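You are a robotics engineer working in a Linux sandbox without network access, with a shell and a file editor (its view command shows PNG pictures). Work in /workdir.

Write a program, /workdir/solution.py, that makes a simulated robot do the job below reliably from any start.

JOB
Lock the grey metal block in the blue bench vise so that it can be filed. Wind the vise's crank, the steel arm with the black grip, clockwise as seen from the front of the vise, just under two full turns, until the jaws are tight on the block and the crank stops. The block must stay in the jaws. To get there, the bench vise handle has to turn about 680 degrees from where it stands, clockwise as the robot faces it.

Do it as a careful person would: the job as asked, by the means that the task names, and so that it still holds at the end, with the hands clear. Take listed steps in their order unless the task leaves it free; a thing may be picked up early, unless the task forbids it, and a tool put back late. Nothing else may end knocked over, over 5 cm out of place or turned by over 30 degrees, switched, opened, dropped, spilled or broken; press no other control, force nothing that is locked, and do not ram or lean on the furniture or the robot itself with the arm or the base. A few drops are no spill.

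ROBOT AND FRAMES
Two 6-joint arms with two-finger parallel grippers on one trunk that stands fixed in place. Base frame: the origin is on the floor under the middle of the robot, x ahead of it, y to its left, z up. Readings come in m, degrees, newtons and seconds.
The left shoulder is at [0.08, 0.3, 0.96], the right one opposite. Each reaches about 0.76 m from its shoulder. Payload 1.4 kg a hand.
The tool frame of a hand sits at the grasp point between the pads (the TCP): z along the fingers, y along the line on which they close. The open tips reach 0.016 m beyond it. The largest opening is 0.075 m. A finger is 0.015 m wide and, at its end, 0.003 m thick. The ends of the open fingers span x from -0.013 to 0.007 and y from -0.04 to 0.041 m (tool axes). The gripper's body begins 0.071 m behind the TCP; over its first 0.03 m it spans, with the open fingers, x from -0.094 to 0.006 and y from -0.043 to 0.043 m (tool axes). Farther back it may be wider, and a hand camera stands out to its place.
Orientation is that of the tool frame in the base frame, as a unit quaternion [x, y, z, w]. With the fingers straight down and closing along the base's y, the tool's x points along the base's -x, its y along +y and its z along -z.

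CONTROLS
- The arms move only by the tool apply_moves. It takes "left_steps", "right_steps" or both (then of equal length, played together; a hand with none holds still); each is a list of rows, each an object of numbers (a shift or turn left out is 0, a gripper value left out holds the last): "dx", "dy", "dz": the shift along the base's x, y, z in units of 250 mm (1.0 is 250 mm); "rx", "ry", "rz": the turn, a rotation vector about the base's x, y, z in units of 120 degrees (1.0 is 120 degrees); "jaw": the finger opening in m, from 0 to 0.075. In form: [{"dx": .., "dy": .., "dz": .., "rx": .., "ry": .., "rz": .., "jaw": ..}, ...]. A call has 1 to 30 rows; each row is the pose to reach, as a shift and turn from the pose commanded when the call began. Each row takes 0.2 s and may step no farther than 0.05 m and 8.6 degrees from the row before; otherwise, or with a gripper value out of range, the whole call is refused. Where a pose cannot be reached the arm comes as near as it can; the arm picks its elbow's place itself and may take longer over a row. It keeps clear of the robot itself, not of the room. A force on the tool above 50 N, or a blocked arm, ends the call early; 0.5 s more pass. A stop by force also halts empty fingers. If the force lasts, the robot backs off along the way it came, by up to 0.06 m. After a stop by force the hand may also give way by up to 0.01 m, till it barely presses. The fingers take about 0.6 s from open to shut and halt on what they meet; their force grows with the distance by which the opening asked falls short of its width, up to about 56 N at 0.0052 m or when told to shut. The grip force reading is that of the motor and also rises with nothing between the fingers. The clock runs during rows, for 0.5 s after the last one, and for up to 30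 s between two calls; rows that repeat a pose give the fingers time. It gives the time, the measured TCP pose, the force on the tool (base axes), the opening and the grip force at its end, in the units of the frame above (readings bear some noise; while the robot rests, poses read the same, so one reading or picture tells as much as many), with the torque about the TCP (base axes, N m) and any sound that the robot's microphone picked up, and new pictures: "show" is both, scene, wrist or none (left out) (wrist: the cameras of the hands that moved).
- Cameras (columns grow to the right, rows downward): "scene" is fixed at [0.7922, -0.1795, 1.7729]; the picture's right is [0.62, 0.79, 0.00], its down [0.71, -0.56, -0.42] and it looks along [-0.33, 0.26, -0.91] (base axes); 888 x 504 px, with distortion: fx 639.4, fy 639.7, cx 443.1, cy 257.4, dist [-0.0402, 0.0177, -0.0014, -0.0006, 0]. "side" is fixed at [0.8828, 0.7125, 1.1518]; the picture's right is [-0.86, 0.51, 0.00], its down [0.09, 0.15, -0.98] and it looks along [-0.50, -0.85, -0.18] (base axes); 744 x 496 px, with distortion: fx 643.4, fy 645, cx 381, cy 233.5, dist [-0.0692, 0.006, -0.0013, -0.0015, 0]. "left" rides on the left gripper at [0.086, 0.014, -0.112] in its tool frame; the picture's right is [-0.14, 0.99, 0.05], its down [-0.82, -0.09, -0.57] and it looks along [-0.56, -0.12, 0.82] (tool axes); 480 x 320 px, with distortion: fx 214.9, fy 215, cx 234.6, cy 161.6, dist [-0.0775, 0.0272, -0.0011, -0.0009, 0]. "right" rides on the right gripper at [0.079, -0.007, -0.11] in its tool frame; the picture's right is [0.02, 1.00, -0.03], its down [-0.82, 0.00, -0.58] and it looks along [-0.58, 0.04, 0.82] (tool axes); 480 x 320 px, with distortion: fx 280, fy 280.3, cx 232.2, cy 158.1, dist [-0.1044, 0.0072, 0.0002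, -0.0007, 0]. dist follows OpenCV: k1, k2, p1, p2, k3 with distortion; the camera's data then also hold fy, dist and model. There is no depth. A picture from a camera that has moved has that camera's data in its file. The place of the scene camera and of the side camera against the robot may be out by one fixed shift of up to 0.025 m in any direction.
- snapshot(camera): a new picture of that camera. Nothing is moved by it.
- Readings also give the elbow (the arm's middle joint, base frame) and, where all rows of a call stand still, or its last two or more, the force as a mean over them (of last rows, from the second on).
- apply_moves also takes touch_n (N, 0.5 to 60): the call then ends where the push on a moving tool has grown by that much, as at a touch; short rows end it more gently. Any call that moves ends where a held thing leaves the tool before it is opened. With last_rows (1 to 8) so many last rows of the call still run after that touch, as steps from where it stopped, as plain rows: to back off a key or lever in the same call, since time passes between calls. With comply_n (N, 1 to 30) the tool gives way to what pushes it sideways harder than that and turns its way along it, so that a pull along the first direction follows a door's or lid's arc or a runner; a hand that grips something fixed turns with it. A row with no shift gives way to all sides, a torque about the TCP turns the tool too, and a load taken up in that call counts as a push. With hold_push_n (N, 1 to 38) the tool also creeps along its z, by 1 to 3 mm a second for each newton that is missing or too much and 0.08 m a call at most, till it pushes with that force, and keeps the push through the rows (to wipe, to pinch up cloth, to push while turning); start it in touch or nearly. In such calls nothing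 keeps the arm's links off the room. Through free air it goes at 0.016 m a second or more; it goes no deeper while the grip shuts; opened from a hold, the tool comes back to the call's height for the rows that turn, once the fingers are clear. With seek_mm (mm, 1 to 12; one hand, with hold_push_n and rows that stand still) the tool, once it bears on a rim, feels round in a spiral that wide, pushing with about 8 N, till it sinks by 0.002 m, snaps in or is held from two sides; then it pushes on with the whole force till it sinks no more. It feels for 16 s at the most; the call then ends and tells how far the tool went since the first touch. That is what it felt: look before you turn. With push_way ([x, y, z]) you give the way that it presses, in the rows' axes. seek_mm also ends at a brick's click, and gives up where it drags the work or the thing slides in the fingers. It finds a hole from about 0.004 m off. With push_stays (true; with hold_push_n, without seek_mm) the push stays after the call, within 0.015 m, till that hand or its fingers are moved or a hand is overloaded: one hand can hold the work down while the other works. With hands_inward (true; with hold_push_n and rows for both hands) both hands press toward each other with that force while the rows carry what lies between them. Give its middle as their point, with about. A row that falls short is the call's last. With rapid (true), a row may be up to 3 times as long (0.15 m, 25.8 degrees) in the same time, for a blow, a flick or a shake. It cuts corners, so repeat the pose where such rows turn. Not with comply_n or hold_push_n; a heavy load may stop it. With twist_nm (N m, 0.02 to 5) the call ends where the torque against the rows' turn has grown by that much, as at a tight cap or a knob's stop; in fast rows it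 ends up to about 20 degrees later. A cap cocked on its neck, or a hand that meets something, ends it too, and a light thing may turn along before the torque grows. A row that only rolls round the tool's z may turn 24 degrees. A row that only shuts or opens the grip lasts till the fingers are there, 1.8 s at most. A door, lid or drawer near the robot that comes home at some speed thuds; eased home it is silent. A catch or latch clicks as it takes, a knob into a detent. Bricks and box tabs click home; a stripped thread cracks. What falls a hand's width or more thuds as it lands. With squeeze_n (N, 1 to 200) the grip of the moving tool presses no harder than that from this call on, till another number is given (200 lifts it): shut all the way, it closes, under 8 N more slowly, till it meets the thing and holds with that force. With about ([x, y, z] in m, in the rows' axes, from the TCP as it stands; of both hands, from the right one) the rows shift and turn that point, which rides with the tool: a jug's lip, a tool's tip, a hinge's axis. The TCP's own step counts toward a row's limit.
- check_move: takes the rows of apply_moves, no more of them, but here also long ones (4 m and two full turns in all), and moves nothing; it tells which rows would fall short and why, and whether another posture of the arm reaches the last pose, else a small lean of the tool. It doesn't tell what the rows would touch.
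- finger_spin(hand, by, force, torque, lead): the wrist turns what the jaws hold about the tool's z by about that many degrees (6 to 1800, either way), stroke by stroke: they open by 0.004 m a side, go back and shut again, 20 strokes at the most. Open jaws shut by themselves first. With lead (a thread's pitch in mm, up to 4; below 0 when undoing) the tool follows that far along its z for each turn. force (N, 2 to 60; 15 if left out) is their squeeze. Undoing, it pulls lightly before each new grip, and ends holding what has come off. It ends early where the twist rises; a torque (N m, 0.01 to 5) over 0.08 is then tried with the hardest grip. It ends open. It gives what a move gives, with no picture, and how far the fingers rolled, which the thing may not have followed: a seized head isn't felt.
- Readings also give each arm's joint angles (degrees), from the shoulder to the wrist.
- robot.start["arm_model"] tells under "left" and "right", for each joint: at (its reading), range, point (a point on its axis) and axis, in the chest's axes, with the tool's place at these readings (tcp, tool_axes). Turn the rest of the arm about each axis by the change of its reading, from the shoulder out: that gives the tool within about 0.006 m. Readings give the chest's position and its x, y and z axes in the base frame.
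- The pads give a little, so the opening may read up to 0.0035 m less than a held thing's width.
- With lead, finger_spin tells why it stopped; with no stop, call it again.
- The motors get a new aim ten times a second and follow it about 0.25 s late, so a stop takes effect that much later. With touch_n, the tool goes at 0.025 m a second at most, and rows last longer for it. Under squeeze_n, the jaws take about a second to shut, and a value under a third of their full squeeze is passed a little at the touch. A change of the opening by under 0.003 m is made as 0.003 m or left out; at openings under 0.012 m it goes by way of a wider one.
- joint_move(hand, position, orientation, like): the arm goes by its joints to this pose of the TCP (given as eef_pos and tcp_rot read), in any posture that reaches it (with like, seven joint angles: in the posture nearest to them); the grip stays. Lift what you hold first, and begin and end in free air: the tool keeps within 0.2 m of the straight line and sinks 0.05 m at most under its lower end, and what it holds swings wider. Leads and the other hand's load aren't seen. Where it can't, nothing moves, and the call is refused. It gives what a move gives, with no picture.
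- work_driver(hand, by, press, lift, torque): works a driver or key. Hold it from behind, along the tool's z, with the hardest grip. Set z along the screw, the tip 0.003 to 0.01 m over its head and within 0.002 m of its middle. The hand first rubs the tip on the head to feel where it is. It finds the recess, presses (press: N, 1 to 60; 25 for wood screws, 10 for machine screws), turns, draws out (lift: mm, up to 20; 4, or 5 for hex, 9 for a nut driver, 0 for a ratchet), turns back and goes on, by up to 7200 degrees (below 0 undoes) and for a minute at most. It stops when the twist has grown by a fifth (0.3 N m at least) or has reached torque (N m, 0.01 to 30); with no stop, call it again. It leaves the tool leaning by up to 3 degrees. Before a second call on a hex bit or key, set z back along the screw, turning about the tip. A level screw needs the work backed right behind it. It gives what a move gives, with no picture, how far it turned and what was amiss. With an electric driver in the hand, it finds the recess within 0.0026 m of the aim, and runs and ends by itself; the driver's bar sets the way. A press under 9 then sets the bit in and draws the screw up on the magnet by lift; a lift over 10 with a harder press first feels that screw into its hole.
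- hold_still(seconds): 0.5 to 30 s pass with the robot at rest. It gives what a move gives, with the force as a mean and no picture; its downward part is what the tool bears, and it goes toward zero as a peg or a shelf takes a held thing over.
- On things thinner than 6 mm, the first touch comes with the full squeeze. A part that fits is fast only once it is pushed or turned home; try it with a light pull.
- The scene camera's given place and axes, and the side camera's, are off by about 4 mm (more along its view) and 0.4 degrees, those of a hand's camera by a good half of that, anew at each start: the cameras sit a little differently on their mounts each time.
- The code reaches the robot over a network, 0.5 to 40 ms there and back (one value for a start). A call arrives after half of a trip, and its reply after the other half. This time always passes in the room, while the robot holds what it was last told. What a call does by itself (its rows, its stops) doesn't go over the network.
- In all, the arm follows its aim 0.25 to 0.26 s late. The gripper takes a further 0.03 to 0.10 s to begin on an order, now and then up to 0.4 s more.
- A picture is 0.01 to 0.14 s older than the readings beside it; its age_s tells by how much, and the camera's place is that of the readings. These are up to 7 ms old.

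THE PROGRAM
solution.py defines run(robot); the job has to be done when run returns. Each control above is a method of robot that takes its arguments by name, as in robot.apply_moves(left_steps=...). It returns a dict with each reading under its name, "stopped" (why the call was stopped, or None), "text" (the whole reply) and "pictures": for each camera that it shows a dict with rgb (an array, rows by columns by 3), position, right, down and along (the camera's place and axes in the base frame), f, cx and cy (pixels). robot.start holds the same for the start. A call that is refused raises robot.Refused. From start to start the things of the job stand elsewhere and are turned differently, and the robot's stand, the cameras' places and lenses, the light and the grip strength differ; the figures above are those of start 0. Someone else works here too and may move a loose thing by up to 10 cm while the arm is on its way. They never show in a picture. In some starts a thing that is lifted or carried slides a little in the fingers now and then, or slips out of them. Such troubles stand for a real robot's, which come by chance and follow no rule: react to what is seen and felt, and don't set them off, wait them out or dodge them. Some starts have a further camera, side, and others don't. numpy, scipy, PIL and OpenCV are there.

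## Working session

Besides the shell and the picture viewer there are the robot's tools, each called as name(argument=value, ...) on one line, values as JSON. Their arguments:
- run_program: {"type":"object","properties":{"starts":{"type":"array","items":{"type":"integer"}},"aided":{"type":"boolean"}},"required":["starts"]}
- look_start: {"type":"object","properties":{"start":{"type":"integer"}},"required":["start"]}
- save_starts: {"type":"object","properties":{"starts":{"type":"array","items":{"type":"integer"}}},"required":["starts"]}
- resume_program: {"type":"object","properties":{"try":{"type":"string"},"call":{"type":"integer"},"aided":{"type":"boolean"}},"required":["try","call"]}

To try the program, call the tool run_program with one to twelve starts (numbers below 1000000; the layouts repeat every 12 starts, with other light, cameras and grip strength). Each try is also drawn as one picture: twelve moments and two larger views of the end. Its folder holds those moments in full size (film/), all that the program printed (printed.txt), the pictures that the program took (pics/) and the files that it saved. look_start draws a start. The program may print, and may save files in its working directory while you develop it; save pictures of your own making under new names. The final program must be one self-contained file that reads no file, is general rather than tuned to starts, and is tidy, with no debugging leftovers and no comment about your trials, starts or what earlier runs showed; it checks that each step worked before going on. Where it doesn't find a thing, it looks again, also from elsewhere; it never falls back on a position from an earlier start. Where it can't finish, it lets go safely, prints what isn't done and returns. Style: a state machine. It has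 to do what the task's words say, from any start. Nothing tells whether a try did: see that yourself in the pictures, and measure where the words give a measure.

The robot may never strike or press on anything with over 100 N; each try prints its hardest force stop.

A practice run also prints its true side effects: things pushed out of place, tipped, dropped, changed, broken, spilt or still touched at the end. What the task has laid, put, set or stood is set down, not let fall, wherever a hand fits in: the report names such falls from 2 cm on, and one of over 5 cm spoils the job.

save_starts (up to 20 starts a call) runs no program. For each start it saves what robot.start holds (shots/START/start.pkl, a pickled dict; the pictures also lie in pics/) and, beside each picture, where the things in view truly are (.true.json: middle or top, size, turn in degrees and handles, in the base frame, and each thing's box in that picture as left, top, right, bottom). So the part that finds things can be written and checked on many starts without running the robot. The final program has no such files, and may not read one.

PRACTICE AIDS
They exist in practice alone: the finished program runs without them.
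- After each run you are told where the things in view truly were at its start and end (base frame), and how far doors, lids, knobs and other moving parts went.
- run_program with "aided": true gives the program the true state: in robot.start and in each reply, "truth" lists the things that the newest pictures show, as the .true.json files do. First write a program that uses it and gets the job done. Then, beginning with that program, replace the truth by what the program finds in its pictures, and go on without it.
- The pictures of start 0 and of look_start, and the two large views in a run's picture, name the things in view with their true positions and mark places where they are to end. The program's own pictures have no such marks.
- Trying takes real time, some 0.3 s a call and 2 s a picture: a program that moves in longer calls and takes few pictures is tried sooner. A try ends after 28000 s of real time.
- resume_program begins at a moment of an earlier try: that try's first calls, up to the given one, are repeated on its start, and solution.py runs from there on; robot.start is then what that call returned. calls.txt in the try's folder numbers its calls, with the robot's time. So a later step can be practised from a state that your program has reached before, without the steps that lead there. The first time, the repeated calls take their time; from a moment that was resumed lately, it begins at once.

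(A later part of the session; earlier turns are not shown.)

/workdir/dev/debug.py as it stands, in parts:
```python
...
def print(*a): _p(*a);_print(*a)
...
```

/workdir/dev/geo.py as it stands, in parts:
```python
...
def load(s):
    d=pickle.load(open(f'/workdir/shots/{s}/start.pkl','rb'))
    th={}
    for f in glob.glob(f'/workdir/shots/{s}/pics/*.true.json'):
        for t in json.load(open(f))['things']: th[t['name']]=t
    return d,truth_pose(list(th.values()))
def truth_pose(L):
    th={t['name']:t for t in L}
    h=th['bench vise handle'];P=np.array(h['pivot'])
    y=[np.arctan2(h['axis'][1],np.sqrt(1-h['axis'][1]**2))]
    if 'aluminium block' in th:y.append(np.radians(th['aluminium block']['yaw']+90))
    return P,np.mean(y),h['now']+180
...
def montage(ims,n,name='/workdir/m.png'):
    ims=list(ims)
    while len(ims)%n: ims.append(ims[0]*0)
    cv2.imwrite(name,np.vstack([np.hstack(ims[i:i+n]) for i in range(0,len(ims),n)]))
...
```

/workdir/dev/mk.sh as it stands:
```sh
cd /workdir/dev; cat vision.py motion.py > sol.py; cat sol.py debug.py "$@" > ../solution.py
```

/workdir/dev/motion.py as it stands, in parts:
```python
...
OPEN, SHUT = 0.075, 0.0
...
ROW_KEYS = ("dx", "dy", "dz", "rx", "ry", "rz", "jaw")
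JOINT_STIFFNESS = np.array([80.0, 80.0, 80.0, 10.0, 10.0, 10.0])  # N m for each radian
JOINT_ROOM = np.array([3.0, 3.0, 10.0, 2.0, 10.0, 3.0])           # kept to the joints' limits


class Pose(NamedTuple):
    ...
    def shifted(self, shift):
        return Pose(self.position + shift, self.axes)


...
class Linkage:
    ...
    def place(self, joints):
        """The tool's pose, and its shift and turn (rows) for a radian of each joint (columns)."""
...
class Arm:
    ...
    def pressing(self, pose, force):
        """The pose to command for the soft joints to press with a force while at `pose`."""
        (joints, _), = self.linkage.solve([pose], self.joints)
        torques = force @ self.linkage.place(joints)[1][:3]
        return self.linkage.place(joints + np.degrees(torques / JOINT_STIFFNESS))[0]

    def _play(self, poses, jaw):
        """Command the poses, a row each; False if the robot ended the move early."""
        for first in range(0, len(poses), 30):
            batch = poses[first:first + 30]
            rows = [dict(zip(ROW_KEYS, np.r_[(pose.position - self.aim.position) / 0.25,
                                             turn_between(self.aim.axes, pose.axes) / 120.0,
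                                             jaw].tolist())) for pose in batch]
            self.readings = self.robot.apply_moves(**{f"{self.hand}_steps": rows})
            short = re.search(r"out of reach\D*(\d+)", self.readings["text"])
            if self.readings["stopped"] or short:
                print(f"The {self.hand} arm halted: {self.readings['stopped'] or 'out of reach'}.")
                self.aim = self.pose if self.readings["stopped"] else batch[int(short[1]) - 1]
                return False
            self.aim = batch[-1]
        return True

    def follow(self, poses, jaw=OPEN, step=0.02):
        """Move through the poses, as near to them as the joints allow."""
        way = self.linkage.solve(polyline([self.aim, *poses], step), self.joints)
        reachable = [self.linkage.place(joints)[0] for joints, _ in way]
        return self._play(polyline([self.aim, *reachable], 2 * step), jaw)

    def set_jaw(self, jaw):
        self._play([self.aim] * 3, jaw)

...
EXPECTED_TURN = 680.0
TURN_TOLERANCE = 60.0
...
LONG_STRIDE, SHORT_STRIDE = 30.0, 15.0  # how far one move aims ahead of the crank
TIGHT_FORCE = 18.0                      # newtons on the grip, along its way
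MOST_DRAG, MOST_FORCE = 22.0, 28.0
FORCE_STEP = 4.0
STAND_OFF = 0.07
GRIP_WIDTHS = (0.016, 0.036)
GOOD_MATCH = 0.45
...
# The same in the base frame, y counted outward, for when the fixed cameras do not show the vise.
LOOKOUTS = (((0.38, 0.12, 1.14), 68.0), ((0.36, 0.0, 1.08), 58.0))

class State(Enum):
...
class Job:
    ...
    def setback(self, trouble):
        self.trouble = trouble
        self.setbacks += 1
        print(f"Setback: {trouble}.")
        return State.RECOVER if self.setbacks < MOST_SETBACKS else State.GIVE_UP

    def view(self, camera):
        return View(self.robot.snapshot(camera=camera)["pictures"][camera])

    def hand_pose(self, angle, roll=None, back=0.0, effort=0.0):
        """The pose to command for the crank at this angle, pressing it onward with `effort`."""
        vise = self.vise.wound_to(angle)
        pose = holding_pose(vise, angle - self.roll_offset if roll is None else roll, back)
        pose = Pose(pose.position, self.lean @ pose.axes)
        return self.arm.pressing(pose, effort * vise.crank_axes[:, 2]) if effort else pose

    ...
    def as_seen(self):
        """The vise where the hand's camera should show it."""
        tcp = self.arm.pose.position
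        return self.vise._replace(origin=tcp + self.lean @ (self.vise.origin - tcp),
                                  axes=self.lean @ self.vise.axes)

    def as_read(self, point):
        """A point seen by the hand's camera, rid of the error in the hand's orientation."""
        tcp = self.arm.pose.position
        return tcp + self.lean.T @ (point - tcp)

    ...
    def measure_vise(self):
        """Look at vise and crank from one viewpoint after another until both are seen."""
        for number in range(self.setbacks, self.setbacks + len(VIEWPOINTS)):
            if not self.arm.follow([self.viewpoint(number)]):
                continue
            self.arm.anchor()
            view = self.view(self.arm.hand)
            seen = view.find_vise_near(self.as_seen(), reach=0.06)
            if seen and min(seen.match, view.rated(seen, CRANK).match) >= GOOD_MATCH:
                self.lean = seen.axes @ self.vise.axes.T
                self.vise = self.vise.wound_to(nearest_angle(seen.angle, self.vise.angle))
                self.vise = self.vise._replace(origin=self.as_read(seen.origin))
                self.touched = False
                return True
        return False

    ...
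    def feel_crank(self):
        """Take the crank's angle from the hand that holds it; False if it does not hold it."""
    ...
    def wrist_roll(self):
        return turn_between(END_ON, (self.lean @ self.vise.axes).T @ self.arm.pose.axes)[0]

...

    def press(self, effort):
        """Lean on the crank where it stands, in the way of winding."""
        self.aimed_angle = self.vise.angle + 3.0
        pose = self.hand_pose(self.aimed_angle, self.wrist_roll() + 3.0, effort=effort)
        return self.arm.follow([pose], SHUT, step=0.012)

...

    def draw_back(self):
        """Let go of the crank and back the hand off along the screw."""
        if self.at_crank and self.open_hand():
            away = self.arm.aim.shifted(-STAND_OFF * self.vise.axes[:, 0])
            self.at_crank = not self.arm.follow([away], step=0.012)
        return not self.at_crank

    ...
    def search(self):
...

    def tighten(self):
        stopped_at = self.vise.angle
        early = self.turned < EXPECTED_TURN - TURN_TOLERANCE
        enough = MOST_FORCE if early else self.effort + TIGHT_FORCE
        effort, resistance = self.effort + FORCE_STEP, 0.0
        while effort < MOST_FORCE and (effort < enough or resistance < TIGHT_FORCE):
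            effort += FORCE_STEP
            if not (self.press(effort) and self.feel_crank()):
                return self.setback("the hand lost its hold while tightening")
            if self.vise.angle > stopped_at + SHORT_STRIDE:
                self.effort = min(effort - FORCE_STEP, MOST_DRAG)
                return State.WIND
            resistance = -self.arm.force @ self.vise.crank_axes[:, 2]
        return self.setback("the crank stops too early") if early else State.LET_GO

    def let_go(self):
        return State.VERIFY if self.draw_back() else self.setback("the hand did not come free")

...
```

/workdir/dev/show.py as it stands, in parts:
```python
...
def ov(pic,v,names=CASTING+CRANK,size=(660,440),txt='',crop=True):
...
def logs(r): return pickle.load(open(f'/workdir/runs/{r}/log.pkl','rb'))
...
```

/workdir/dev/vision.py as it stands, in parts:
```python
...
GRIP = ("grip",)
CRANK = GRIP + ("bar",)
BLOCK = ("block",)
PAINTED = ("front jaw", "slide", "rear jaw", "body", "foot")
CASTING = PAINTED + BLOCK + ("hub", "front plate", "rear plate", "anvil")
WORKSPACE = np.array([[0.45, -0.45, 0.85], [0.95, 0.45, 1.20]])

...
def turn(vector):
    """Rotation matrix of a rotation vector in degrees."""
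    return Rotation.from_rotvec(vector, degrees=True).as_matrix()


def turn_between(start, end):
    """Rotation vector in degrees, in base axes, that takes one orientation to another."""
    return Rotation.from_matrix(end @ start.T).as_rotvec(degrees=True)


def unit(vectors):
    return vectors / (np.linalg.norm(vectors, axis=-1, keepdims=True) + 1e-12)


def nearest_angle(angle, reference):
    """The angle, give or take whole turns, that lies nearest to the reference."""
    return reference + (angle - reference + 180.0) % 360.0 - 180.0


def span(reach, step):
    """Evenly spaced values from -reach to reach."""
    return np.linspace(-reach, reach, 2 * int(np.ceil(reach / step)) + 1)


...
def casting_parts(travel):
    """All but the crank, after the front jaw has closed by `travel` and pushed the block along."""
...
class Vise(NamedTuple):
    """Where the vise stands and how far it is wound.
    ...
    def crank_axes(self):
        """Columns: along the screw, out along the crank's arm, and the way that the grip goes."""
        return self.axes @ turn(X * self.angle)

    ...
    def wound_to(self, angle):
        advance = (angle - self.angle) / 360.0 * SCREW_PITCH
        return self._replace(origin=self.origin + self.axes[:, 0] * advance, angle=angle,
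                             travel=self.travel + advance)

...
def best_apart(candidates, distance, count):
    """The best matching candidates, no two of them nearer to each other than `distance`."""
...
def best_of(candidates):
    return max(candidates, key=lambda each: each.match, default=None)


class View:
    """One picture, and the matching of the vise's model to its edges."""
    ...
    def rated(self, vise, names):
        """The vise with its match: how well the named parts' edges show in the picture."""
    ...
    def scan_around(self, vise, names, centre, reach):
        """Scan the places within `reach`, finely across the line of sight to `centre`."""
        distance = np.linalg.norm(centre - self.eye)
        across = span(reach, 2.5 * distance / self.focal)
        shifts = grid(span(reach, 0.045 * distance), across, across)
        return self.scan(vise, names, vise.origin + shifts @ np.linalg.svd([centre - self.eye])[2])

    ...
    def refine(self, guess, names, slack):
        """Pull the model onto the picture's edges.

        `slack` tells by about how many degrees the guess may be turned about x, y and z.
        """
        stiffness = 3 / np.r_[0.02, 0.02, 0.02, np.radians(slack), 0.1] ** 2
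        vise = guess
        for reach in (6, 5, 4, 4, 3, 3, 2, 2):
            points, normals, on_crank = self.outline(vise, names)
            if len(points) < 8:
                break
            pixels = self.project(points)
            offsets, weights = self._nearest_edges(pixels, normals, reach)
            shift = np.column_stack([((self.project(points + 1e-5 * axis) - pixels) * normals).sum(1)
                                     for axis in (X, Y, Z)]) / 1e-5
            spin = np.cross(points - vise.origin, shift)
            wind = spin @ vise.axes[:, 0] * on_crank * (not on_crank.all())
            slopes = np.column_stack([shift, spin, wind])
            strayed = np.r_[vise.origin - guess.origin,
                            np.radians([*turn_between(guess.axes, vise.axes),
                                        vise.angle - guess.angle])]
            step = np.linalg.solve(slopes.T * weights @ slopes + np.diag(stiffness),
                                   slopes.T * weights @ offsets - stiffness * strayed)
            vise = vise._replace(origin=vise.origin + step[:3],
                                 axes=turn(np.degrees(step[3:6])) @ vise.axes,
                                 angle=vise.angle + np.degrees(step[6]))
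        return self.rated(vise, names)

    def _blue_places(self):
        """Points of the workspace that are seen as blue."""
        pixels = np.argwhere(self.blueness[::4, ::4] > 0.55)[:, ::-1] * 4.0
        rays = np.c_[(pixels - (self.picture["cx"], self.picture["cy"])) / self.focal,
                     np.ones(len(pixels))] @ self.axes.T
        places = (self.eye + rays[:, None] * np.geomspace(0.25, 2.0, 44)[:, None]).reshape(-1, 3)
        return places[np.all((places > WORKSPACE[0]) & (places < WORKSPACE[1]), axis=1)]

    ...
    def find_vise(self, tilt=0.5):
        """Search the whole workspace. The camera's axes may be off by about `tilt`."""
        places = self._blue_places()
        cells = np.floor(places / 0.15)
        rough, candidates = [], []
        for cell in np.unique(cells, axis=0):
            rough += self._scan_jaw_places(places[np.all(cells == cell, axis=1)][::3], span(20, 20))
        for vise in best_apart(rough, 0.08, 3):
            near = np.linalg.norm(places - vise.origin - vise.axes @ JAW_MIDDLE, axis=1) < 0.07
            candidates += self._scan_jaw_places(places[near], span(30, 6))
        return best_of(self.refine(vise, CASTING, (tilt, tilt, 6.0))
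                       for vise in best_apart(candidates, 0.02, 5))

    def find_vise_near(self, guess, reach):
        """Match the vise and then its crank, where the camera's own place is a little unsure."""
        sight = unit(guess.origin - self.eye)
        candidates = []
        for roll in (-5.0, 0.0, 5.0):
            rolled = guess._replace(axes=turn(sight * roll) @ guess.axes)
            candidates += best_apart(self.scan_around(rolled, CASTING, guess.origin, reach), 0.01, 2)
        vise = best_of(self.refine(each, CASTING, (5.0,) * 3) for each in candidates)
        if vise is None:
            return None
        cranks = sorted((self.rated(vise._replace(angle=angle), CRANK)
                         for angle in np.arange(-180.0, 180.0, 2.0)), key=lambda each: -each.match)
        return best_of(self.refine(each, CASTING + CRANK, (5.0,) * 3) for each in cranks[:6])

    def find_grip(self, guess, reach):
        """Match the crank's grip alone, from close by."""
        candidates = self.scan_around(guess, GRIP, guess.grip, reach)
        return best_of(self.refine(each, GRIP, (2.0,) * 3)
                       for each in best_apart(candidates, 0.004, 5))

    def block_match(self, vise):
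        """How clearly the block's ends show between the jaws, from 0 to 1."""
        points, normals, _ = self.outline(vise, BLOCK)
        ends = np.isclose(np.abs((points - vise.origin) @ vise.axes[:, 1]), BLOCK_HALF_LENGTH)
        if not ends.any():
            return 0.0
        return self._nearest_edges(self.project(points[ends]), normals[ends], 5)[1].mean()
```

```bash
cd /workdir/dev && cp vision.py vision_014.py && cp motion.py motion_014.py && python3 - <<'E'
s=open('vision.py').read()
s=s.replace('''BLOCK = ("block",)
PAINTED = ("front jaw", "slide", "rear jaw", "body", "foot")
CASTING = PAINTED + BLOCK + ("hub", "front plate", "rear plate", "anvil")
''','''HUB = ("hub",)
BLOCK = ("block",)
PAINTED = ("front jaw", "slide", "rear jaw", "body", "foot")
CASTING = PAINTED + BLOCK + HUB + ("front plate", "rear plate", "anvil")
''')
a=s.index('    def find_vise_near(');b=s.index('    def block_match')
s=s[:a]+'''    def find_vise_near(self, guess, reach):
        """Match the vise and then its crank, where the camera's own place is a little unsure."""
        sight = unit(guess.origin - self.eye)
        candidates = []
        for roll in (-5.0, 0.0, 5.0):
            rolled = guess._replace(axes=turn(sight * roll) @ guess.axes)
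            places = self.scan_around(rolled, CASTING, guess.origin, reach)
            candidates += best_apart(places, 0.01, 2)
        vise = best_of(self.refine(each, CASTING, 5.0) for each in candidates)
        return vise and self.find_crank(vise)

    def find_crank(self, vise):
        """The vise with its crank's angle, rated by the worse match of the whole and the crank."""
        cranks = sorted((self.rated(vise._replace(angle=angle), CRANK)
                         for angle in np.arange(-180.0, 180.0, 2.0)), key=lambda each: -each.match)
        vise = best_of(self.refine(each, CASTING + CRANK, 5.0) for each in cranks[:6])
        return vise._replace(match=min(vise.match, self.rated(vise, CRANK).match))

    def find_grip(self, guess, reach):
        """Match the grip from close by. The crank as a whole tells it from the similar hub."""
        candidates = []
        for names, count in ((GRIP, 5), (CRANK + HUB, 3)):
            places = self.scan_around(guess, names, guess.grip, reach)
            candidates += [self.refine(each, GRIP, 2.0) for each in best_apart(places, 0.004, count)]
        return max(candidates, default=None,
                   key=lambda each: each.match + self.refine(each, CRANK + HUB, 3.0).match)

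'''+s[b:]
s=s.replace("np.radians(slack), 0.1]","np.radians(slack) * np.ones(3), 0.1]")
open('vision.py','w').write(s)
E
cat t1.py; cat show.py; cat geo.py | head -60
```

```text
import os,sys,time
os.environ['OMP_NUM_THREADS']='1';os.environ['OPENBLAS_NUM_THREADS']='1'
from vision import *
from geo import load
np.set_printoptions(suppress=True,precision=0)
c=sys.argv[1]
for s in sorted(int(x) for x in os.listdir('../shots')):
    d,(P,yaw,_)=load(s);t=time.time()
    V=View(d['pictures'][c]);v=V.find_vise()
    e=(v.origin-P)*1000
    print(s,e,'%.0f yaw %.1f match %.2f blk %.2f crank %.2f t %.1f'%(np.linalg.norm(e),turn_between(turn(Z*np.degrees(yaw)),v.axes)[2],v.match,V.rated(v,BLOCK).match,V.rated(v,CRANK).match,time.time()-t),'BAD' if np.linalg.norm(e)>42 else '',flush=True)
import sys,pickle,glob
from vision import *
from geo import montage
def ov(pic,v,names=CASTING+CRANK,size=(660,440),txt='',crop=True):
    V=View(pic);p,n,_=V.outline(v,names,2.5);uv=V.project(p)
    ok=np.all((uv>0)&(uv<V.size),axis=1);uv=uv[ok]
    if crop and len(uv):c=(uv.min(0)+uv.max(0))/2;z=(np.array(size)/(np.ptp(uv,axis=0)+30)).min()
    else:c=V.size/2;z=(np.array(size)/V.size).min()
    M=np.array([[z,0,size[0]/2-z*c[0]],[0,z,size[1]/2-z*c[1]]])
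    im=cv2.warpAffine((255*(pic['rgb'][...,::-1]/255)**.7).astype(np.uint8),M,size,flags=cv2.INTER_CUBIC)
    for q in uv*z+M[:,2]: cv2.circle(im,(int(round(q[0])),int(round(q[1]))),1,(0,255,0),-1)
    cv2.putText(im,txt,(4,18),0,.6,(0,255,255),2);return im
def logs(r): return pickle.load(open(f'/workdir/runs/{r}/log.pkl','rb'))
if __name__=='__main__':
    ims=[]
    for a in sys.argv[1:]:
        r,ix=a.split(':');L=[e for e in logs(r) if 'pic' in e]
        for i in ix.split(','):
            e=L[int(i)];ims.append(ov(e['pic'],Vise(*e['res']),txt=f'{r} {i} {e["res"][4]:.2f}'))
    montage(ims,3)
import numpy as np, cv2, pickle, json, glob
from scipy.spatial import ConvexHull
from scipy.spatial.transform import Rotation as Rot
def load(s):
    d=pickle.load(open(f'/workdir/shots/{s}/start.pkl','rb'))
    th={}
    for f in glob.glob(f'/workdir/shots/{s}/pics/*.true.json'):
        for t in json.load(open(f))['things']: th[t['name']]=t
    return d,truth_pose(list(th.values()))
def truth_pose(L):
    th={t['name']:t for t in L}
    h=th['bench vise handle'];P=np.array(h['pivot'])
    y=[np.arctan2(h['axis'][1],np.sqrt(1-h['axis'][1]**2))]
    if 'aluminium block' in th:y.append(np.radians(th['aluminium block']['yaw']+90))
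    return P,np.mean(y),h['now']+180
def proj(pic,X):
    R=np.array([pic['right'],pic['down'],pic['along']])
    c=(X-np.array(pic['position']))@R.T
    x=c[...,0]/c[...,2];y=c[...,1]/c[...,2];k1,k2,p1,p2,k3=pic['dist']
    r=x*x+y*y;g=1+r*(k1+r*(k2+r*k3))
    return np.stack([pic['f']*(x*g+2*p1*x*y+p2*(r+2*x*x))+pic['cx'],pic['fy']*(y*g+p1*(r+2*y*y)+2*p2*x*y)+pic['cy']],-1)
class Solid:
    def __init__(s,A,B):
        A=np.array(A,float);B=np.array(B,float);n=len(A);c=(A.mean(0)+B.mean(0))/2
        A2=np.roll(A,-1,0);B2=np.roll(B,-1,0)
        N=np.vstack([np.cross(A2-A,B-A),np.cross(A[1]-A[0],A[2]-A[1]),np.cross(B[1]-B[0],B[2]-B[1])])
        Q=np.vstack([A,A[0],B[0]])
        N/=np.linalg.norm(N,axis=1)[:,None];N*=np.sign(((Q-c)*N).sum(1))[:,None]
        s.N=N;s.d=(N*Q).sum(1);i=np.arange(n)
        s.e0=np.vstack([A,A,B]);s.e1=np.vstack([B,A2,B2])
        s.f0=np.r_[i,i,i];s.f1=np.r_[(i-1)%n,i*0+n,i*0+n+1]
        s.sharp=(N[s.f0]*N[s.f1]).sum(1)<0.6
    def shown(s,eye):
        fr=s.N@eye>s.d;a=fr[s.f0];b=fr[s.f1]
        return (a!=b)|(a&b&s.sharp)
    def hides(s,eye,X):
        a=X@s.N.T-s.d+4e-4;b=eye@s.N.T-s.d+4e-4
        t=a/(a-b+1e-15)
        lo=np.where(a>b,t,0).max(1).clip(0);hi=np.where(a<b,t,1).min(1).clip(None,1)
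        return lo<hi
def prismY(prof,w): return Solid([(x,-w,z) for x,z in prof],[(x,w,z) for x,z in prof])
def box(x0,x1,w,z0,z1): return prismY([(x0,z0),(x1,z0),(x1,z1),(x0,z1)],w)
def cyl(a,b,r,n=24):
    a=np.array(a,float);b=np.array(b,float);d=(b-a)/np.linalg.norm(b-a)
    u=np.cross(d,[.3,.5,.8]);u/=np.linalg.norm(u);v=np.cross(d,u);t=np.arange(n)*2*np.pi/n
    c=r*(np.outer(np.cos(t),u)+np.outer(np.sin(t),v));return Solid(a+c,b+c)
P0=dict(g0=-101,g1=-31,gr=10.5,bx=-36,br=5,be=-20,h0=-46,hr=14,jx0=6,jx1=63,jt=38,jz0=28,jz1=85,jw=62.5,px=68,pz0=55,pz1=86,pw=62.5,lx0=4,lw=35,lz=-25,
        rp=119.5,rx0=124.5,rt=150,rx1=180,rz0=28,base_x=180,base_r=85,base_z1=-70,base_z0=-88,bw=45,bx1=290,bz1=25,ax0=210,ax1=280,aw=35,az=33)
def build(p,ang=0):
    q={k:v/1000 for k,v in p.items()};globals().update(q)
    c,s=np.cos(np.radians(ang)),np.sin(np.radians(ang));adv=ang/360*.006
    S={}
    S['grip']=cyl((g0,.09*c,.09*s),(g1,.09*c,.09*s),gr)
    S['bar']=cyl((bx,be*c,be*s),(bx,.09*c,.09*s),br)
    S['hub']=cyl((h0,0,0),(lx0+.002,0,0),hr)
    S['jaw']=prismY([(jx0,jz0),(jx1,jz0),(jx1,jz1),(jt,jz1)],jw)
    S['plate']=box(jx1,px,pw,pz0,pz1)
    S['low']=box(lx0,jx1,lw,lz,jz0+.001)
    S['block']=box(.0745-adv,.1145-adv,.045,.02,.08)
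    S['rplate']=box(rp-adv,rx0-adv,pw,pz0,pz1)
```

```bash
cd /workdir/dev && cat > t11.py <<'E'
import os,sys,time
os.environ['OMP_NUM_THREADS']='1';os.environ['OPENBLAS_NUM_THREADS']='1'
from vision import *
from geo import load
import pickle
from multiprocessing import Pool
def f(a):
    s,c=a
    d,(P,yaw,_)=load(s)
    if c not in d['pictures']:return None
    V=View(d['pictures'][c]);v=V.find_vise()
    if v is None:return None
    w=V.find_crank(v)
    return s,c,np.linalg.norm(v.origin-P)*1000,v.match,np.linalg.norm(w.origin-P)*1000,w.match,w.angle,V.block_match(v),tuple(v)
if __name__=='__main__':
    S=sorted(int(x) for x in os.listdir('../shots'))
    R=[r for r in Pool().map(f,[(s,c) for c in('scene','side') for s in S]) if r];pickle.dump(R,open('t11.pkl','wb'))
    np.set_printoptions(suppress=True,precision=2,linewidth=200)
    for c in('scene','side'):
        A=np.array([r[2:8] for r in R if r[1]==c]);ok=A[:,0]<50
        print(c,len(A),ok.sum());print(np.percentile(A[ok],[0,5,25,50,95,100],axis=0));print(A[~ok])
E
time python3 t11.py
```

```text
scene 100 100
[[ 7.12  0.59  6.44  0.57 -2.56  0.58]
 [10.91  0.64 10.32  0.65 -1.73  0.63]
 [15.66  0.66 15.25  0.67 -0.17  0.7 ]
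 [18.12  0.68 17.92  0.69  1.25  0.74]
 [27.28  0.74 27.98  0.76  3.68  0.83]
 [31.57  0.78 31.18  0.79  8.42  0.85]]
[]
side 100 93
[[   2.62    0.29    5.82    0.27 -159.37    0.2 ]
 [  10.2     0.33    9.86    0.35   -0.65    0.35]
 [  15.62    0.61   14.79    0.63   -0.08    0.54]
 [  18.2     0.65   17.91    0.68    0.1     0.58]
 [  28.78    0.72   27.46    0.73    0.88    0.73]
 [  32.51    0.73   36.33    0.74    7.      0.77]]
[[  56.49    0.25   51.76    0.22 -174.28    0.24]
 [  95.31    0.34   92.41    0.35 -131.24    0.29]
 [ 125.7     0.39  134.92    0.   -153.56    0.24]
 [  55.18    0.37   36.29    0.33    7.56    0.39]
 [ 335.07    0.3   331.12    0.27  120.      0.38]
 [ 134.17    0.35  132.44    0.3  -132.15    0.21]
 [ 121.      0.36  112.43    0.   -149.47    0.2 ]]
real	6m17.789s
user	12m9.219s
sys	0m4.565s
```

```bash
cd /workdir/dev && cat > t12.py <<'E'
import os,sys,time
os.environ['OMP_NUM_THREADS']='1';os.environ['OPENBLAS_NUM_THREADS']='1'
from vision import *
from show import logs
from geo import truth_pose
from multiprocessing import Pool
np.set_printoptions(suppress=True,precision=2,linewidth=200)
def f(s):
    out=[]
    L=[e for e in logs(f'014_start{s}') if e['kind']=='find_vise_near']
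    for e in (L[0],L[-1]):
        V=View(e['pic']);a=truth_pose(e['truth'])[2]
        v=V.find_vise_near(Vise(*e['guess']),.06);w=V.find_crank(v);x=V.find_crank(w)
        out.append([s]+[q for u in(v,w,x) for q in(nearest_angle(u.angle-a,0),u.match)]+[V.block_match(v),V.rated(v,BLOCK).match])
    return out
if __name__=='__main__':
    R=np.array(sum(Pool().map(f,range(12,24)),[]));print(R[::2]);print(R[1::2])
E
time python3 t12.py
```

```text
[[12.   -0.43  0.67 -0.3   0.68 -0.36  0.67  0.65  0.88]
 [13.   -0.53  0.68 -0.38  0.68 -0.4   0.68  0.18  0.86]
 [14.   -0.7   0.64 -0.89  0.63 -0.96  0.63  0.45  0.89]
 [15.   -4.25  0.61 -5.14  0.61 -5.56  0.6   0.72  0.85]
 [16.   -1.03  0.61 -0.86  0.61 -0.82  0.61  0.63  0.84]
 [17.   -0.62  0.64 -0.58  0.64 -0.48  0.64  0.63  0.87]
 [18.   -1.6   0.63 -1.62  0.62 -1.69  0.62  0.47  0.81]
 [19.   -0.05  0.6   0.42  0.59  0.51  0.59  0.65  0.88]
 [20.   -0.7   0.64 -0.49  0.65 -0.39  0.65  0.43  0.82]
 [21.   -3.04  0.64 -3.21  0.64 -2.98  0.64  0.87  0.92]
 [22.   -0.54  0.67 -0.7   0.66 -0.67  0.66  0.23  0.84]
 [23.   -7.01  0.56 -6.85  0.56 -6.92  0.56  0.    0.87]]
[[12.   -0.72  0.64 -0.63  0.66 -0.7   0.63  0.2   0.83]
 [13.   -0.3   0.63 -0.51  0.63 -0.31  0.63  0.53  0.79]
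 [14.   -1.31  0.61 -1.33  0.6  -1.3   0.58  0.    0.94]
 [15.   -1.46  0.66 -2.55  0.64 -2.68  0.62  0.41  0.  ]
 [16.   -0.85  0.66 -1.06  0.66 -0.94  0.66  0.28  0.83]
 [17.   -0.34  0.64 -0.32  0.63 -0.43  0.63  0.08  0.  ]
 [18.   -1.53  0.62 -1.52  0.59 -1.45  0.61  0.39  0.7 ]
 [19.   -0.3   0.64 -0.42  0.65 -0.43  0.65  0.54  0.  ]
 [20.   -1.18  0.67 -1.37  0.67 -1.35  0.68  0.31  0.81]
 [21.   -0.9   0.66 -0.94  0.67 -1.03  0.66  0.    0.94]
 [22.   -0.88  0.49 -0.95  0.53 -0.95  0.52  0.37  0.  ]
 [23.   -1.2   0.56 -1.23  0.56 -1.21  0.56  0.    0.78]]
real	0m35.041s
user	1m5.520s
sys	0m2.198s
```

```bash
cd /workdir/dev && python3 show.py 014_start23:1 014_start15:1 014_start21:1 && cat > t13.py <<'E'
import vision
from vision import *
from show import logs,ov,montage
from geo import truth_pose
ims=[]
for s in range(12,24):
    L=logs(f'014_start{s}');F=[e for e in L if e['kind']=='fixed']
    if not F: continue
    v=Vise(*[e for e in L if e['kind']=='find_vise'][0]['res'])
    V=View(F[0]['picture']);w=V.find_crank(V.refine(v.wound_to(680.),CASTING,1.0))
    neg=[]
    for h in(.045,.02,.03,.037,.053):
        vision.BLOCK_HALF_LENGTH=h;casting_parts.cache_clear();neg.append(V.block_match(w))
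    vision.BLOCK_HALF_LENGTH=.045;casting_parts.cache_clear()
    print(s,'%.2f %.1f'%(w.match,w.angle),np.round(neg,2))
    ims.append(ov(F[0]['picture'],w,names=BLOCK,size=(400,300),txt=str(s)))
import shutil;shutil.copy('/workdir/m.png','/workdir/m0.png')
montage(ims,5)
E
python3 t13.py
```

```text
12 0.65 -39.7 [0.78 0.   0.02 0.19 0.47]
13 0.66 -39.9 [0.71 0.02 0.14 0.21 0.43]
14 0.74 -39.1 [0.76 0.13 0.18 0.28 0.33]
15 0.75 -38.5 [0.74 0.02 0.01 0.01 0.04]
16 0.72 -38.8 [0.72 0.01 0.01 0.06 0.1 ]
17 0.74 -38.5 [0.68 0.01 0.01 0.16 0.11]
19 0.65 -39.4 [0.82 0.   0.   0.   0.11]
21 0.64 -38.8 [0.74 0.01 0.   0.03 0.16]
23 0.75 -39.5 [0.85 0.   0.   0.09 0.01]
```

View /workdir/m0.png

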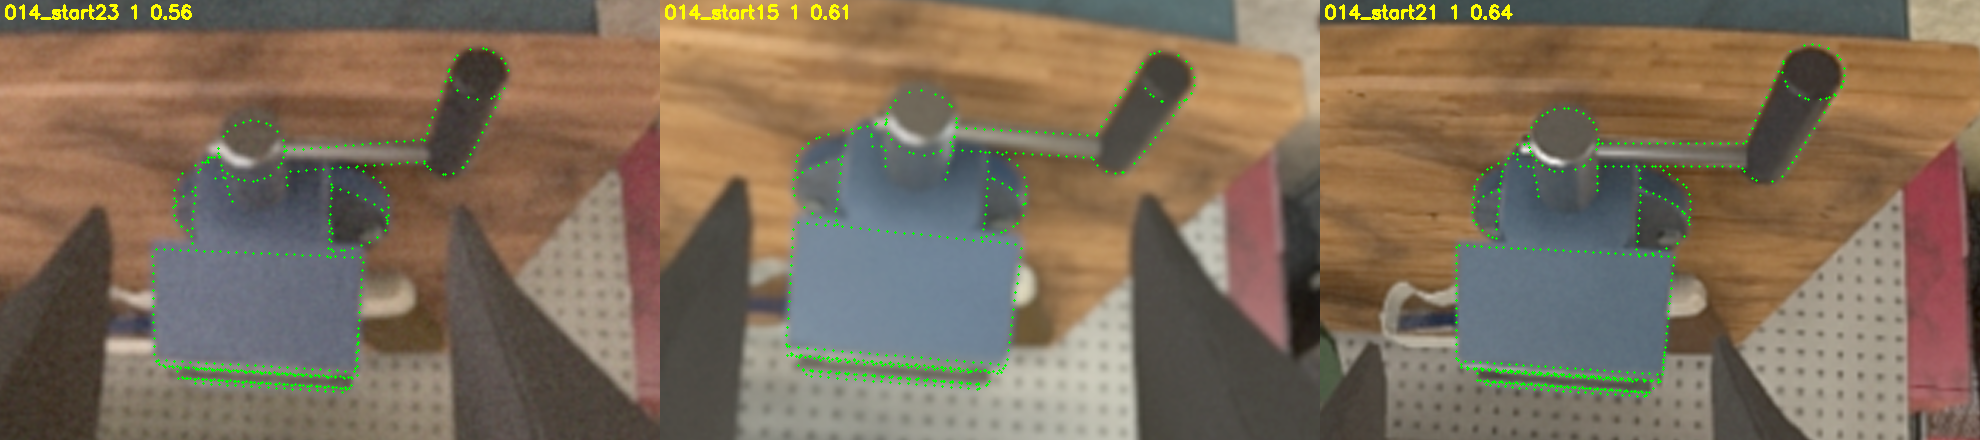

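View /workdir/m.png

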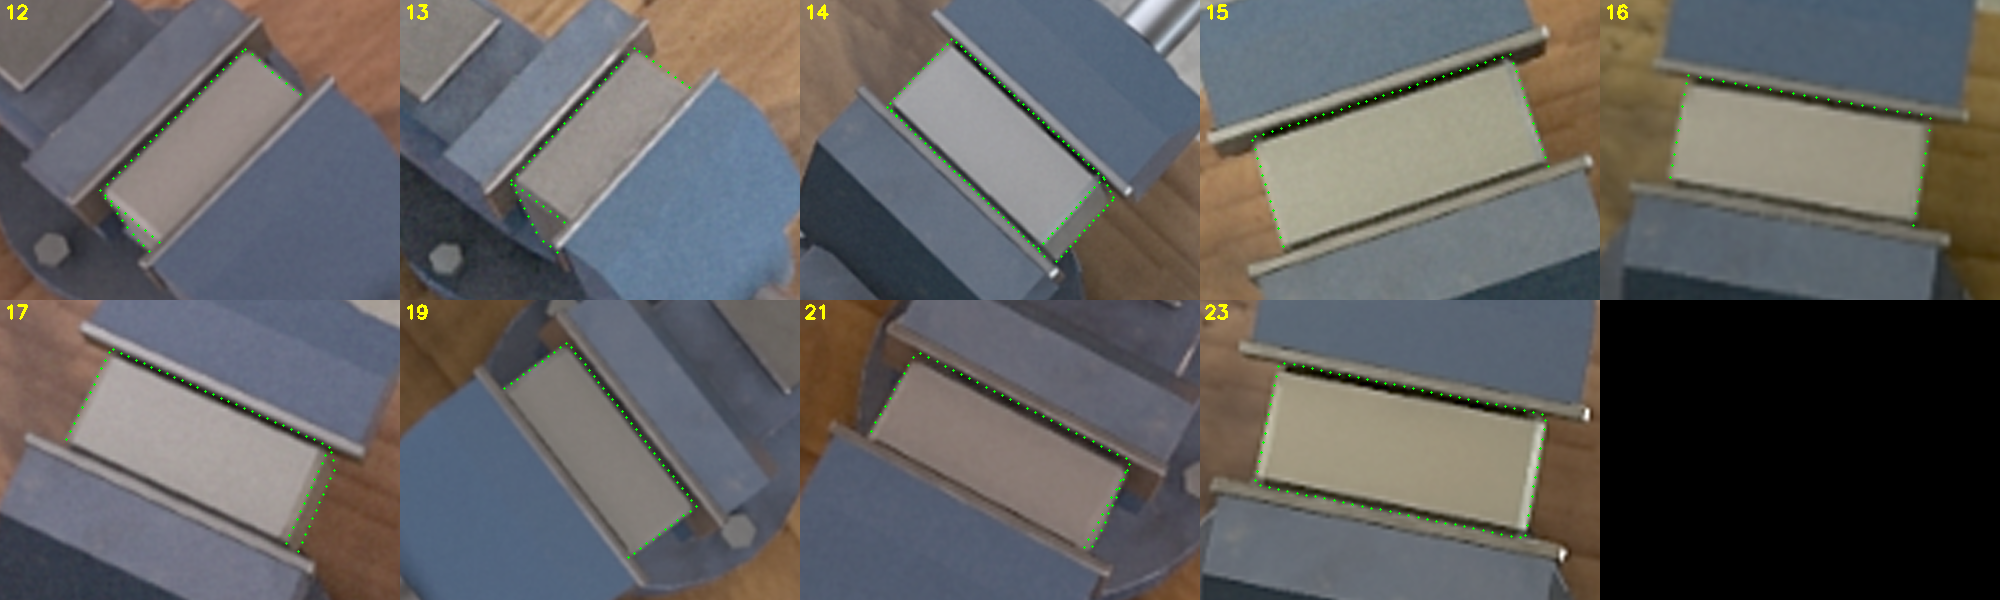

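```bash
cd /workdir/dev && python3 - <<'E'
s=open('vision.py').read()
s=s.replace('''        return best_of(self.refine(vise, CASTING, (tilt, tilt, 6.0))
                       for vise in best_apart(candidates, 0.02, 5))
''','''        return self.fit_whole(best_apart(candidates, 0.02, 5), (tilt, tilt, 6.0))
''')
a=s.index('        vise = best_of(self.refine(each, CASTING, 5.0)');b=s.index('    def find_grip')
s=s[:a]+'''        return self.fit_whole(candidates, 5.0)

'''+s[b:]
s=s.replace('''        """Match the vise and then its crank, where the camera's own place is a little unsure."""
''','''        """Search around a guess, where the camera's own place is a little unsure."""
''')
s=s.replace('''    def _blue_places(self):''','''    def fit_whole(self, guesses, slack):
        """The best fit of the casting, with the crank's angle; a good match needs both to show."""
        vise = best_of(self.refine(each, CASTING, slack) for each in guesses)
        if vise is None:
            return None
        cranks = [self.rated(vise._replace(angle=vise.angle + change), CRANK)
                  for change in span(180.0, 2.0)]
        vise = best_of(self.refine(each, CASTING + CRANK, slack)
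                       for each in sorted(cranks, key=lambda each: -each.match)[:6])
        return vise._replace(match=min(vise.match, self.rated(vise, CRANK).match))

    def _blue_places(self):''')
open('vision.py','w').write(s)

s=open('motion.py').read()
s=s.replace('''JOINT_ROOM = np.array([3.0, 3.0, 10.0, 2.0, 10.0, 3.0])           # kept to the joints' limits
''','''JOINT_ROOM = np.array([3.0, 3.0, 10.0, 3.0, 10.0, 3.0])           # kept to the joints' limits
MOST_JOINT_GIVE = 16.0                                            # beyond it an arm counts as blocked
''')
s=s.replace('''        torques = force @ self.linkage.place(joints)[1][:3]
        return self.linkage.place(joints + np.degrees(torques / JOINT_STIFFNESS))[0]
''','''        give = np.degrees(force @ self.linkage.place(joints)[1][:3] / JOINT_STIFFNESS)
        return self.linkage.place(joints + np.clip(give, -MOST_JOINT_GIVE, MOST_JOINT_GIVE))[0]
''')
a=s.index('    def _play(');b=s.index('    def follow(')
s=s[:a]+'''    def _play(self, poses, jaw):
        """Command the poses, a row each; False if the arm is stopped or keeps falling short."""
        shortfalls = 0
        while poses and shortfalls < 3:
            rows = [dict(zip(ROW_KEYS, np.r_[(pose.position - self.aim.position) / 0.25,
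                                             turn_between(self.aim.axes, pose.axes) / 120.0,
                                             jaw].tolist())) for pose in poses[:30]]
            self.readings = self.robot.apply_moves(**{f"{self.hand}_steps": rows})
            if self.readings["stopped"]:
                print(f"The {self.hand} arm halted: {self.readings['stopped']}.")
                self.aim = self.pose
                return False
            short_row = re.search(r"out of reach\\D*(\\d+)", self.readings["text"])
            played = int(short_row[1]) if short_row else len(rows)
            self.aim, poses = poses[played - 1], poses[played:]
            shortfalls += bool(short_row)
        return not poses

'''+s[b:]
a=s.index('    def press(');b=s.index('    def draw_back(')
s=s[:a]+'''    def press(self, effort, roll):
        """Lean on the crank where it stands, in the way of winding."""
        self.aimed_angle = self.vise.angle + 3.0
        pose = self.hand_pose(self.aimed_angle, roll, effort=effort)
        return self.arm.follow([pose], SHUT, step=0.012)

    def open_hand(self):
        """Ease off and open, still leaning a little onward so that the crank never goes back."""
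        if self.feel_crank():
            at_ease = self.arm.pose.shifted(0.004 * self.vise.crank_axes[:, 2])
            self.arm.follow([at_ease], SHUT, step=0.012)
            self.feel_crank()
        self.arm.set_jaw(OPEN)
        return self.arm.opening > OPEN - 0.01

'''+s[b:]
a=s.index('    def tighten(');b=s.index('    def let_go(')
s=s[:a]+'''    def tighten(self):
        stopped_at, roll = self.vise.angle, self.wrist_roll() + TIGHT_ROLL
        for effort in np.linspace(self.effort + 6.0, TIGHT_FORCE, 4):
            pressed = self.press(effort, roll)
            if not self.feel_crank():
                return self.setback("the hand lost its hold while tightening")
            if self.vise.angle > stopped_at + SHORT_STRIDE:
                self.effort = min(effort, MOST_DRAG)
                return State.WIND
            if not pressed:
                break
        if self.turned < EXPECTED_TURN - TURN_TOLERANCE:
            return self.setback("the crank stops too early")
        return State.LET_GO

'''+s[b:]
s=s.replace('''TIGHT_FORCE = 18.0                      # newtons on the grip, along its way
MOST_DRAG, MOST_FORCE = 22.0, 28.0
FORCE_STEP = 4.0
''','''MOST_DRAG, TIGHT_FORCE = 14.0, 22.0     # newtons on the grip, along its way
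TIGHT_ROLL = 9.0                        # how far the wrist aims ahead while tightening
''')
s=s.replace('''            view = self.view(self.arm.hand)
            seen = view.find_vise_near(self.as_seen(), reach=0.06)
            if seen and min(seen.match, view.rated(seen, CRANK).match) >= GOOD_MATCH:
                self.lean = seen.axes @ self.vise.axes.T
                self.vise = self.vise.wound_to(nearest_angle(seen.angle, self.vise.angle))
                self.vise = self.vise._replace(origin=self.as_read(seen.origin))
''','''            seen = self.view(self.arm.hand).find_vise_near(self.as_seen(), reach=0.06)
            if seen and seen.match >= GOOD_MATCH:
                self.lean = seen.axes @ self.vise.axes.T
                self.vise = self.vise.wound_to(seen.angle)._replace(origin=self.as_read(seen.origin))
''')
s=s.replace("LOOKOUTS = (((0.38, 0.12, 1.14), 68.0), ((0.36, 0.0, 1.08), 58.0))","LOOKOUTS = (((0.38, 0.14, 1.16), 52.0), ((0.38, 0.0, 1.13), 48.0))")
open('motion.py','w').write(s)
E
sh mk.sh; python3 -c "import sol"
```

```text
(no output)
```

run_program(starts=[13,18,22,14], aided=true)

```text
start 13: the program ran to its end; ended at 119 s after 72 calls; force stops 0; side effects: none; picture: runs/015_start13/film.png
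truly, at the start (base frame, m): bench vise handle middle [0.555, -0.088, 0.958], turned to -180.0 degrees (shut -4620.0, open 2880.0); aluminium block middle [0.685, -0.14, 1.008], turned -97.0 degrees; bench vise jaw middle [0.673, -0.139, 0.977], slid to -0.003 (shut -0.077, open 0.048)
truly, at the end (base frame, m): bench vise handle middle [0.565, -0.098, 0.935], turned to 500.0 degrees (shut -4620.0, open 2880.0); aluminium block middle [0.688, -0.14, 1.008], turned -97.0 degrees; bench vise jaw middle [0.684, -0.14, 0.977], slid to 0.0083 (shut -0.077, open 0.048); lift table release knob middle [0.384, 0.659, 0.586], turned to 0.0 degrees (shut 0.0, open 90.0)
truly, parts that move: bench vise handle turns from -4620 (shut) to 2880 (open) degrees: -180 at the start, -181 to 500 on the way, 500 at the end; bench vise jaw slides from -77 (shut) to 48 (open) mm: -3 at the start, -3 to 8.3 on the way, 8.3 at the end; lift table release knob turns from 0 (shut) to 90 (open) degrees: 0 at the start, 0 to 0 on the way, 0 at the end; machine bench spark plug drawer slides from 0 (shut) to 368 (open) mm: 0 at the start, 0 to 0 on the way, 0 at the end; machine bench socket drawer slides from 0 (shut) to 368 (open) mm: 0 at the start, 0 to 0 on the way, 0 at the end
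Done: the crank stopped after 680 degrees.

start 18: the program ran to its end; ended at 123 s after 75 calls; force stops 0; side effects: none; picture: runs/015_start18/film.png
truly, at the start (base frame, m): bench vise handle middle [0.6, 0.043, 0.955], turned to -180.0 degrees (shut -4620.0, open 2880.0); aluminium block middle [0.734, 0.004, 1.005], turned -91.0 degrees; bench vise jaw middle [0.722, 0.004, 0.973], slid to -0.003 (shut -0.077, open 0.048)
truly, at the end (base frame, m): bench vise handle middle [0.611, 0.034, 0.932], turned to 501.5 degrees (shut -4620.0, open 2880.0); aluminium block middle [0.737, 0.004, 1.005], turned -91.0 degrees
truly, parts that move: bench vise handle turns from -4620 (shut) to 2880 (open) degrees: -180 at the start, -180 to 501.5 on the way, 501.5 at the end; bench vise jaw slides from -77 (shut) to 48 (open) mm: -3 at the start, -3 to 8.4 on the way, 8.4 at the end; machine bench spark plug drawer slides from 0 (shut) to 368 (open) mm: 0 at the start, 0 to 0 on the way, 0 at the end; machine bench socket drawer slides from 0 (shut) to 368 (open) mm: 0 at the start, 0 to 0 on the way, 0 at the end
    !! apply_moves ['stopped in row 4 (right hand): the arm was blocked (hand on something outside); the commanded pose is now the measured one']
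The right arm halted: stopped in row 4 (right hand): the arm was blocked (hand on something outside); the commanded pose is now the measured one.
    !! apply_moves ["right hand out of reach, approached as far as the arm can: row 11 (row 11: the arm can't take that pose from this posture; short by 0.01 m and 3.0 degrees)"]
Done: the crank stopped after 681 degrees.

start 22: the program ran to its end; ended at 121 s after 73 calls; force stops 0; side effects: none; picture: runs/015_start22/film.png
truly, at the start (base frame, m): bench vise handle middle [0.609, -0.069, 0.946], turned to -180.0 degrees (shut -4620.0, open 2880.0); aluminium block middle [0.74, -0.117, 0.996], turned -95.0 degrees; bench vise jaw middle [0.728, -0.116, 0.964], slid to -0.003 (shut -0.077, open 0.048)
truly, at the end (base frame, m): bench vise handle middle [0.62, -0.079, 0.921], turned to 498.4 degrees (shut -4620.0, open 2880.0); aluminium block middle [0.744, -0.117, 0.996], turned -95.0 degrees; bench vise jaw middle [0.74, -0.117, 0.964], slid to 0.0083 (shut -0.077, open 0.048); lift table release knob middle [0.415, 0.672, 0.574], turned to 0.0 degrees (shut 0.0, open 90.0)
truly, parts that move: bench vise handle turns from -4620 (shut) to 2880 (open) degrees: -180 at the start, -180 to 498.4 on the way, 498.4 at the end; bench vise jaw slides from -77 (shut) to 48 (open) mm: -3 at the start, -3 to 8.3 on the way, 8.3 at the end; lift table release knob turns from 0 (shut) to 90 (open) degrees: 0 at the start, 0 to 0 on the way, 0 at the end; machine bench spark plug drawer slides from 0 (shut) to 368 (open) mm: 0 at the start, 0 to 0 on the way, 0 at the end; machine bench socket drawer slides from 0 (shut) to 368 (open) mm: 0 at the start, 0 to 0 on the way, 0 at the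 end
Done: the crank stopped after 678 degrees.

start 14: the program ran to its end; ended at 127 s after 80 calls; force stops 0; side effects: none; picture: runs/015_start14/film.png
truly, at the start (base frame, m): bench vise handle middle [0.609, 0.029, 0.948], turned to -180.0 degrees (shut -4620.0, open 2880.0); aluminium block middle [0.74, -0.017, 0.998], turned -94.0 degrees; bench vise jaw middle [0.728, -0.016, 0.966], slid to -0.003 (shut -0.077, open 0.048)
truly, at the end (base frame, m): bench vise handle middle [0.619, 0.021, 0.925], turned to 501.8 degrees (shut -4620.0, open 2880.0); aluminium block middle [0.744, -0.017, 0.998], turned -94.0 degrees
truly, parts that move: bench vise handle turns from -4620 (shut) to 2880 (open) degrees: -180 at the start, -180.2 to 501.8 on the way, 501.8 at the end; bench vise jaw slides from -77 (shut) to 48 (open) mm: -3 at the start, -3 to 8.4 on the way, 8.4 at the end; machine bench spark plug drawer slides from 0 (shut) to 368 (open) mm: 0 at the start, 0 to 0 on the way, 0 at the end; machine bench socket drawer slides from 0 (shut) to 368 (open) mm: 0 at the start, 0 to 0 on the way, 0 at the end
Done: the crank stopped after 681 degrees.
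```

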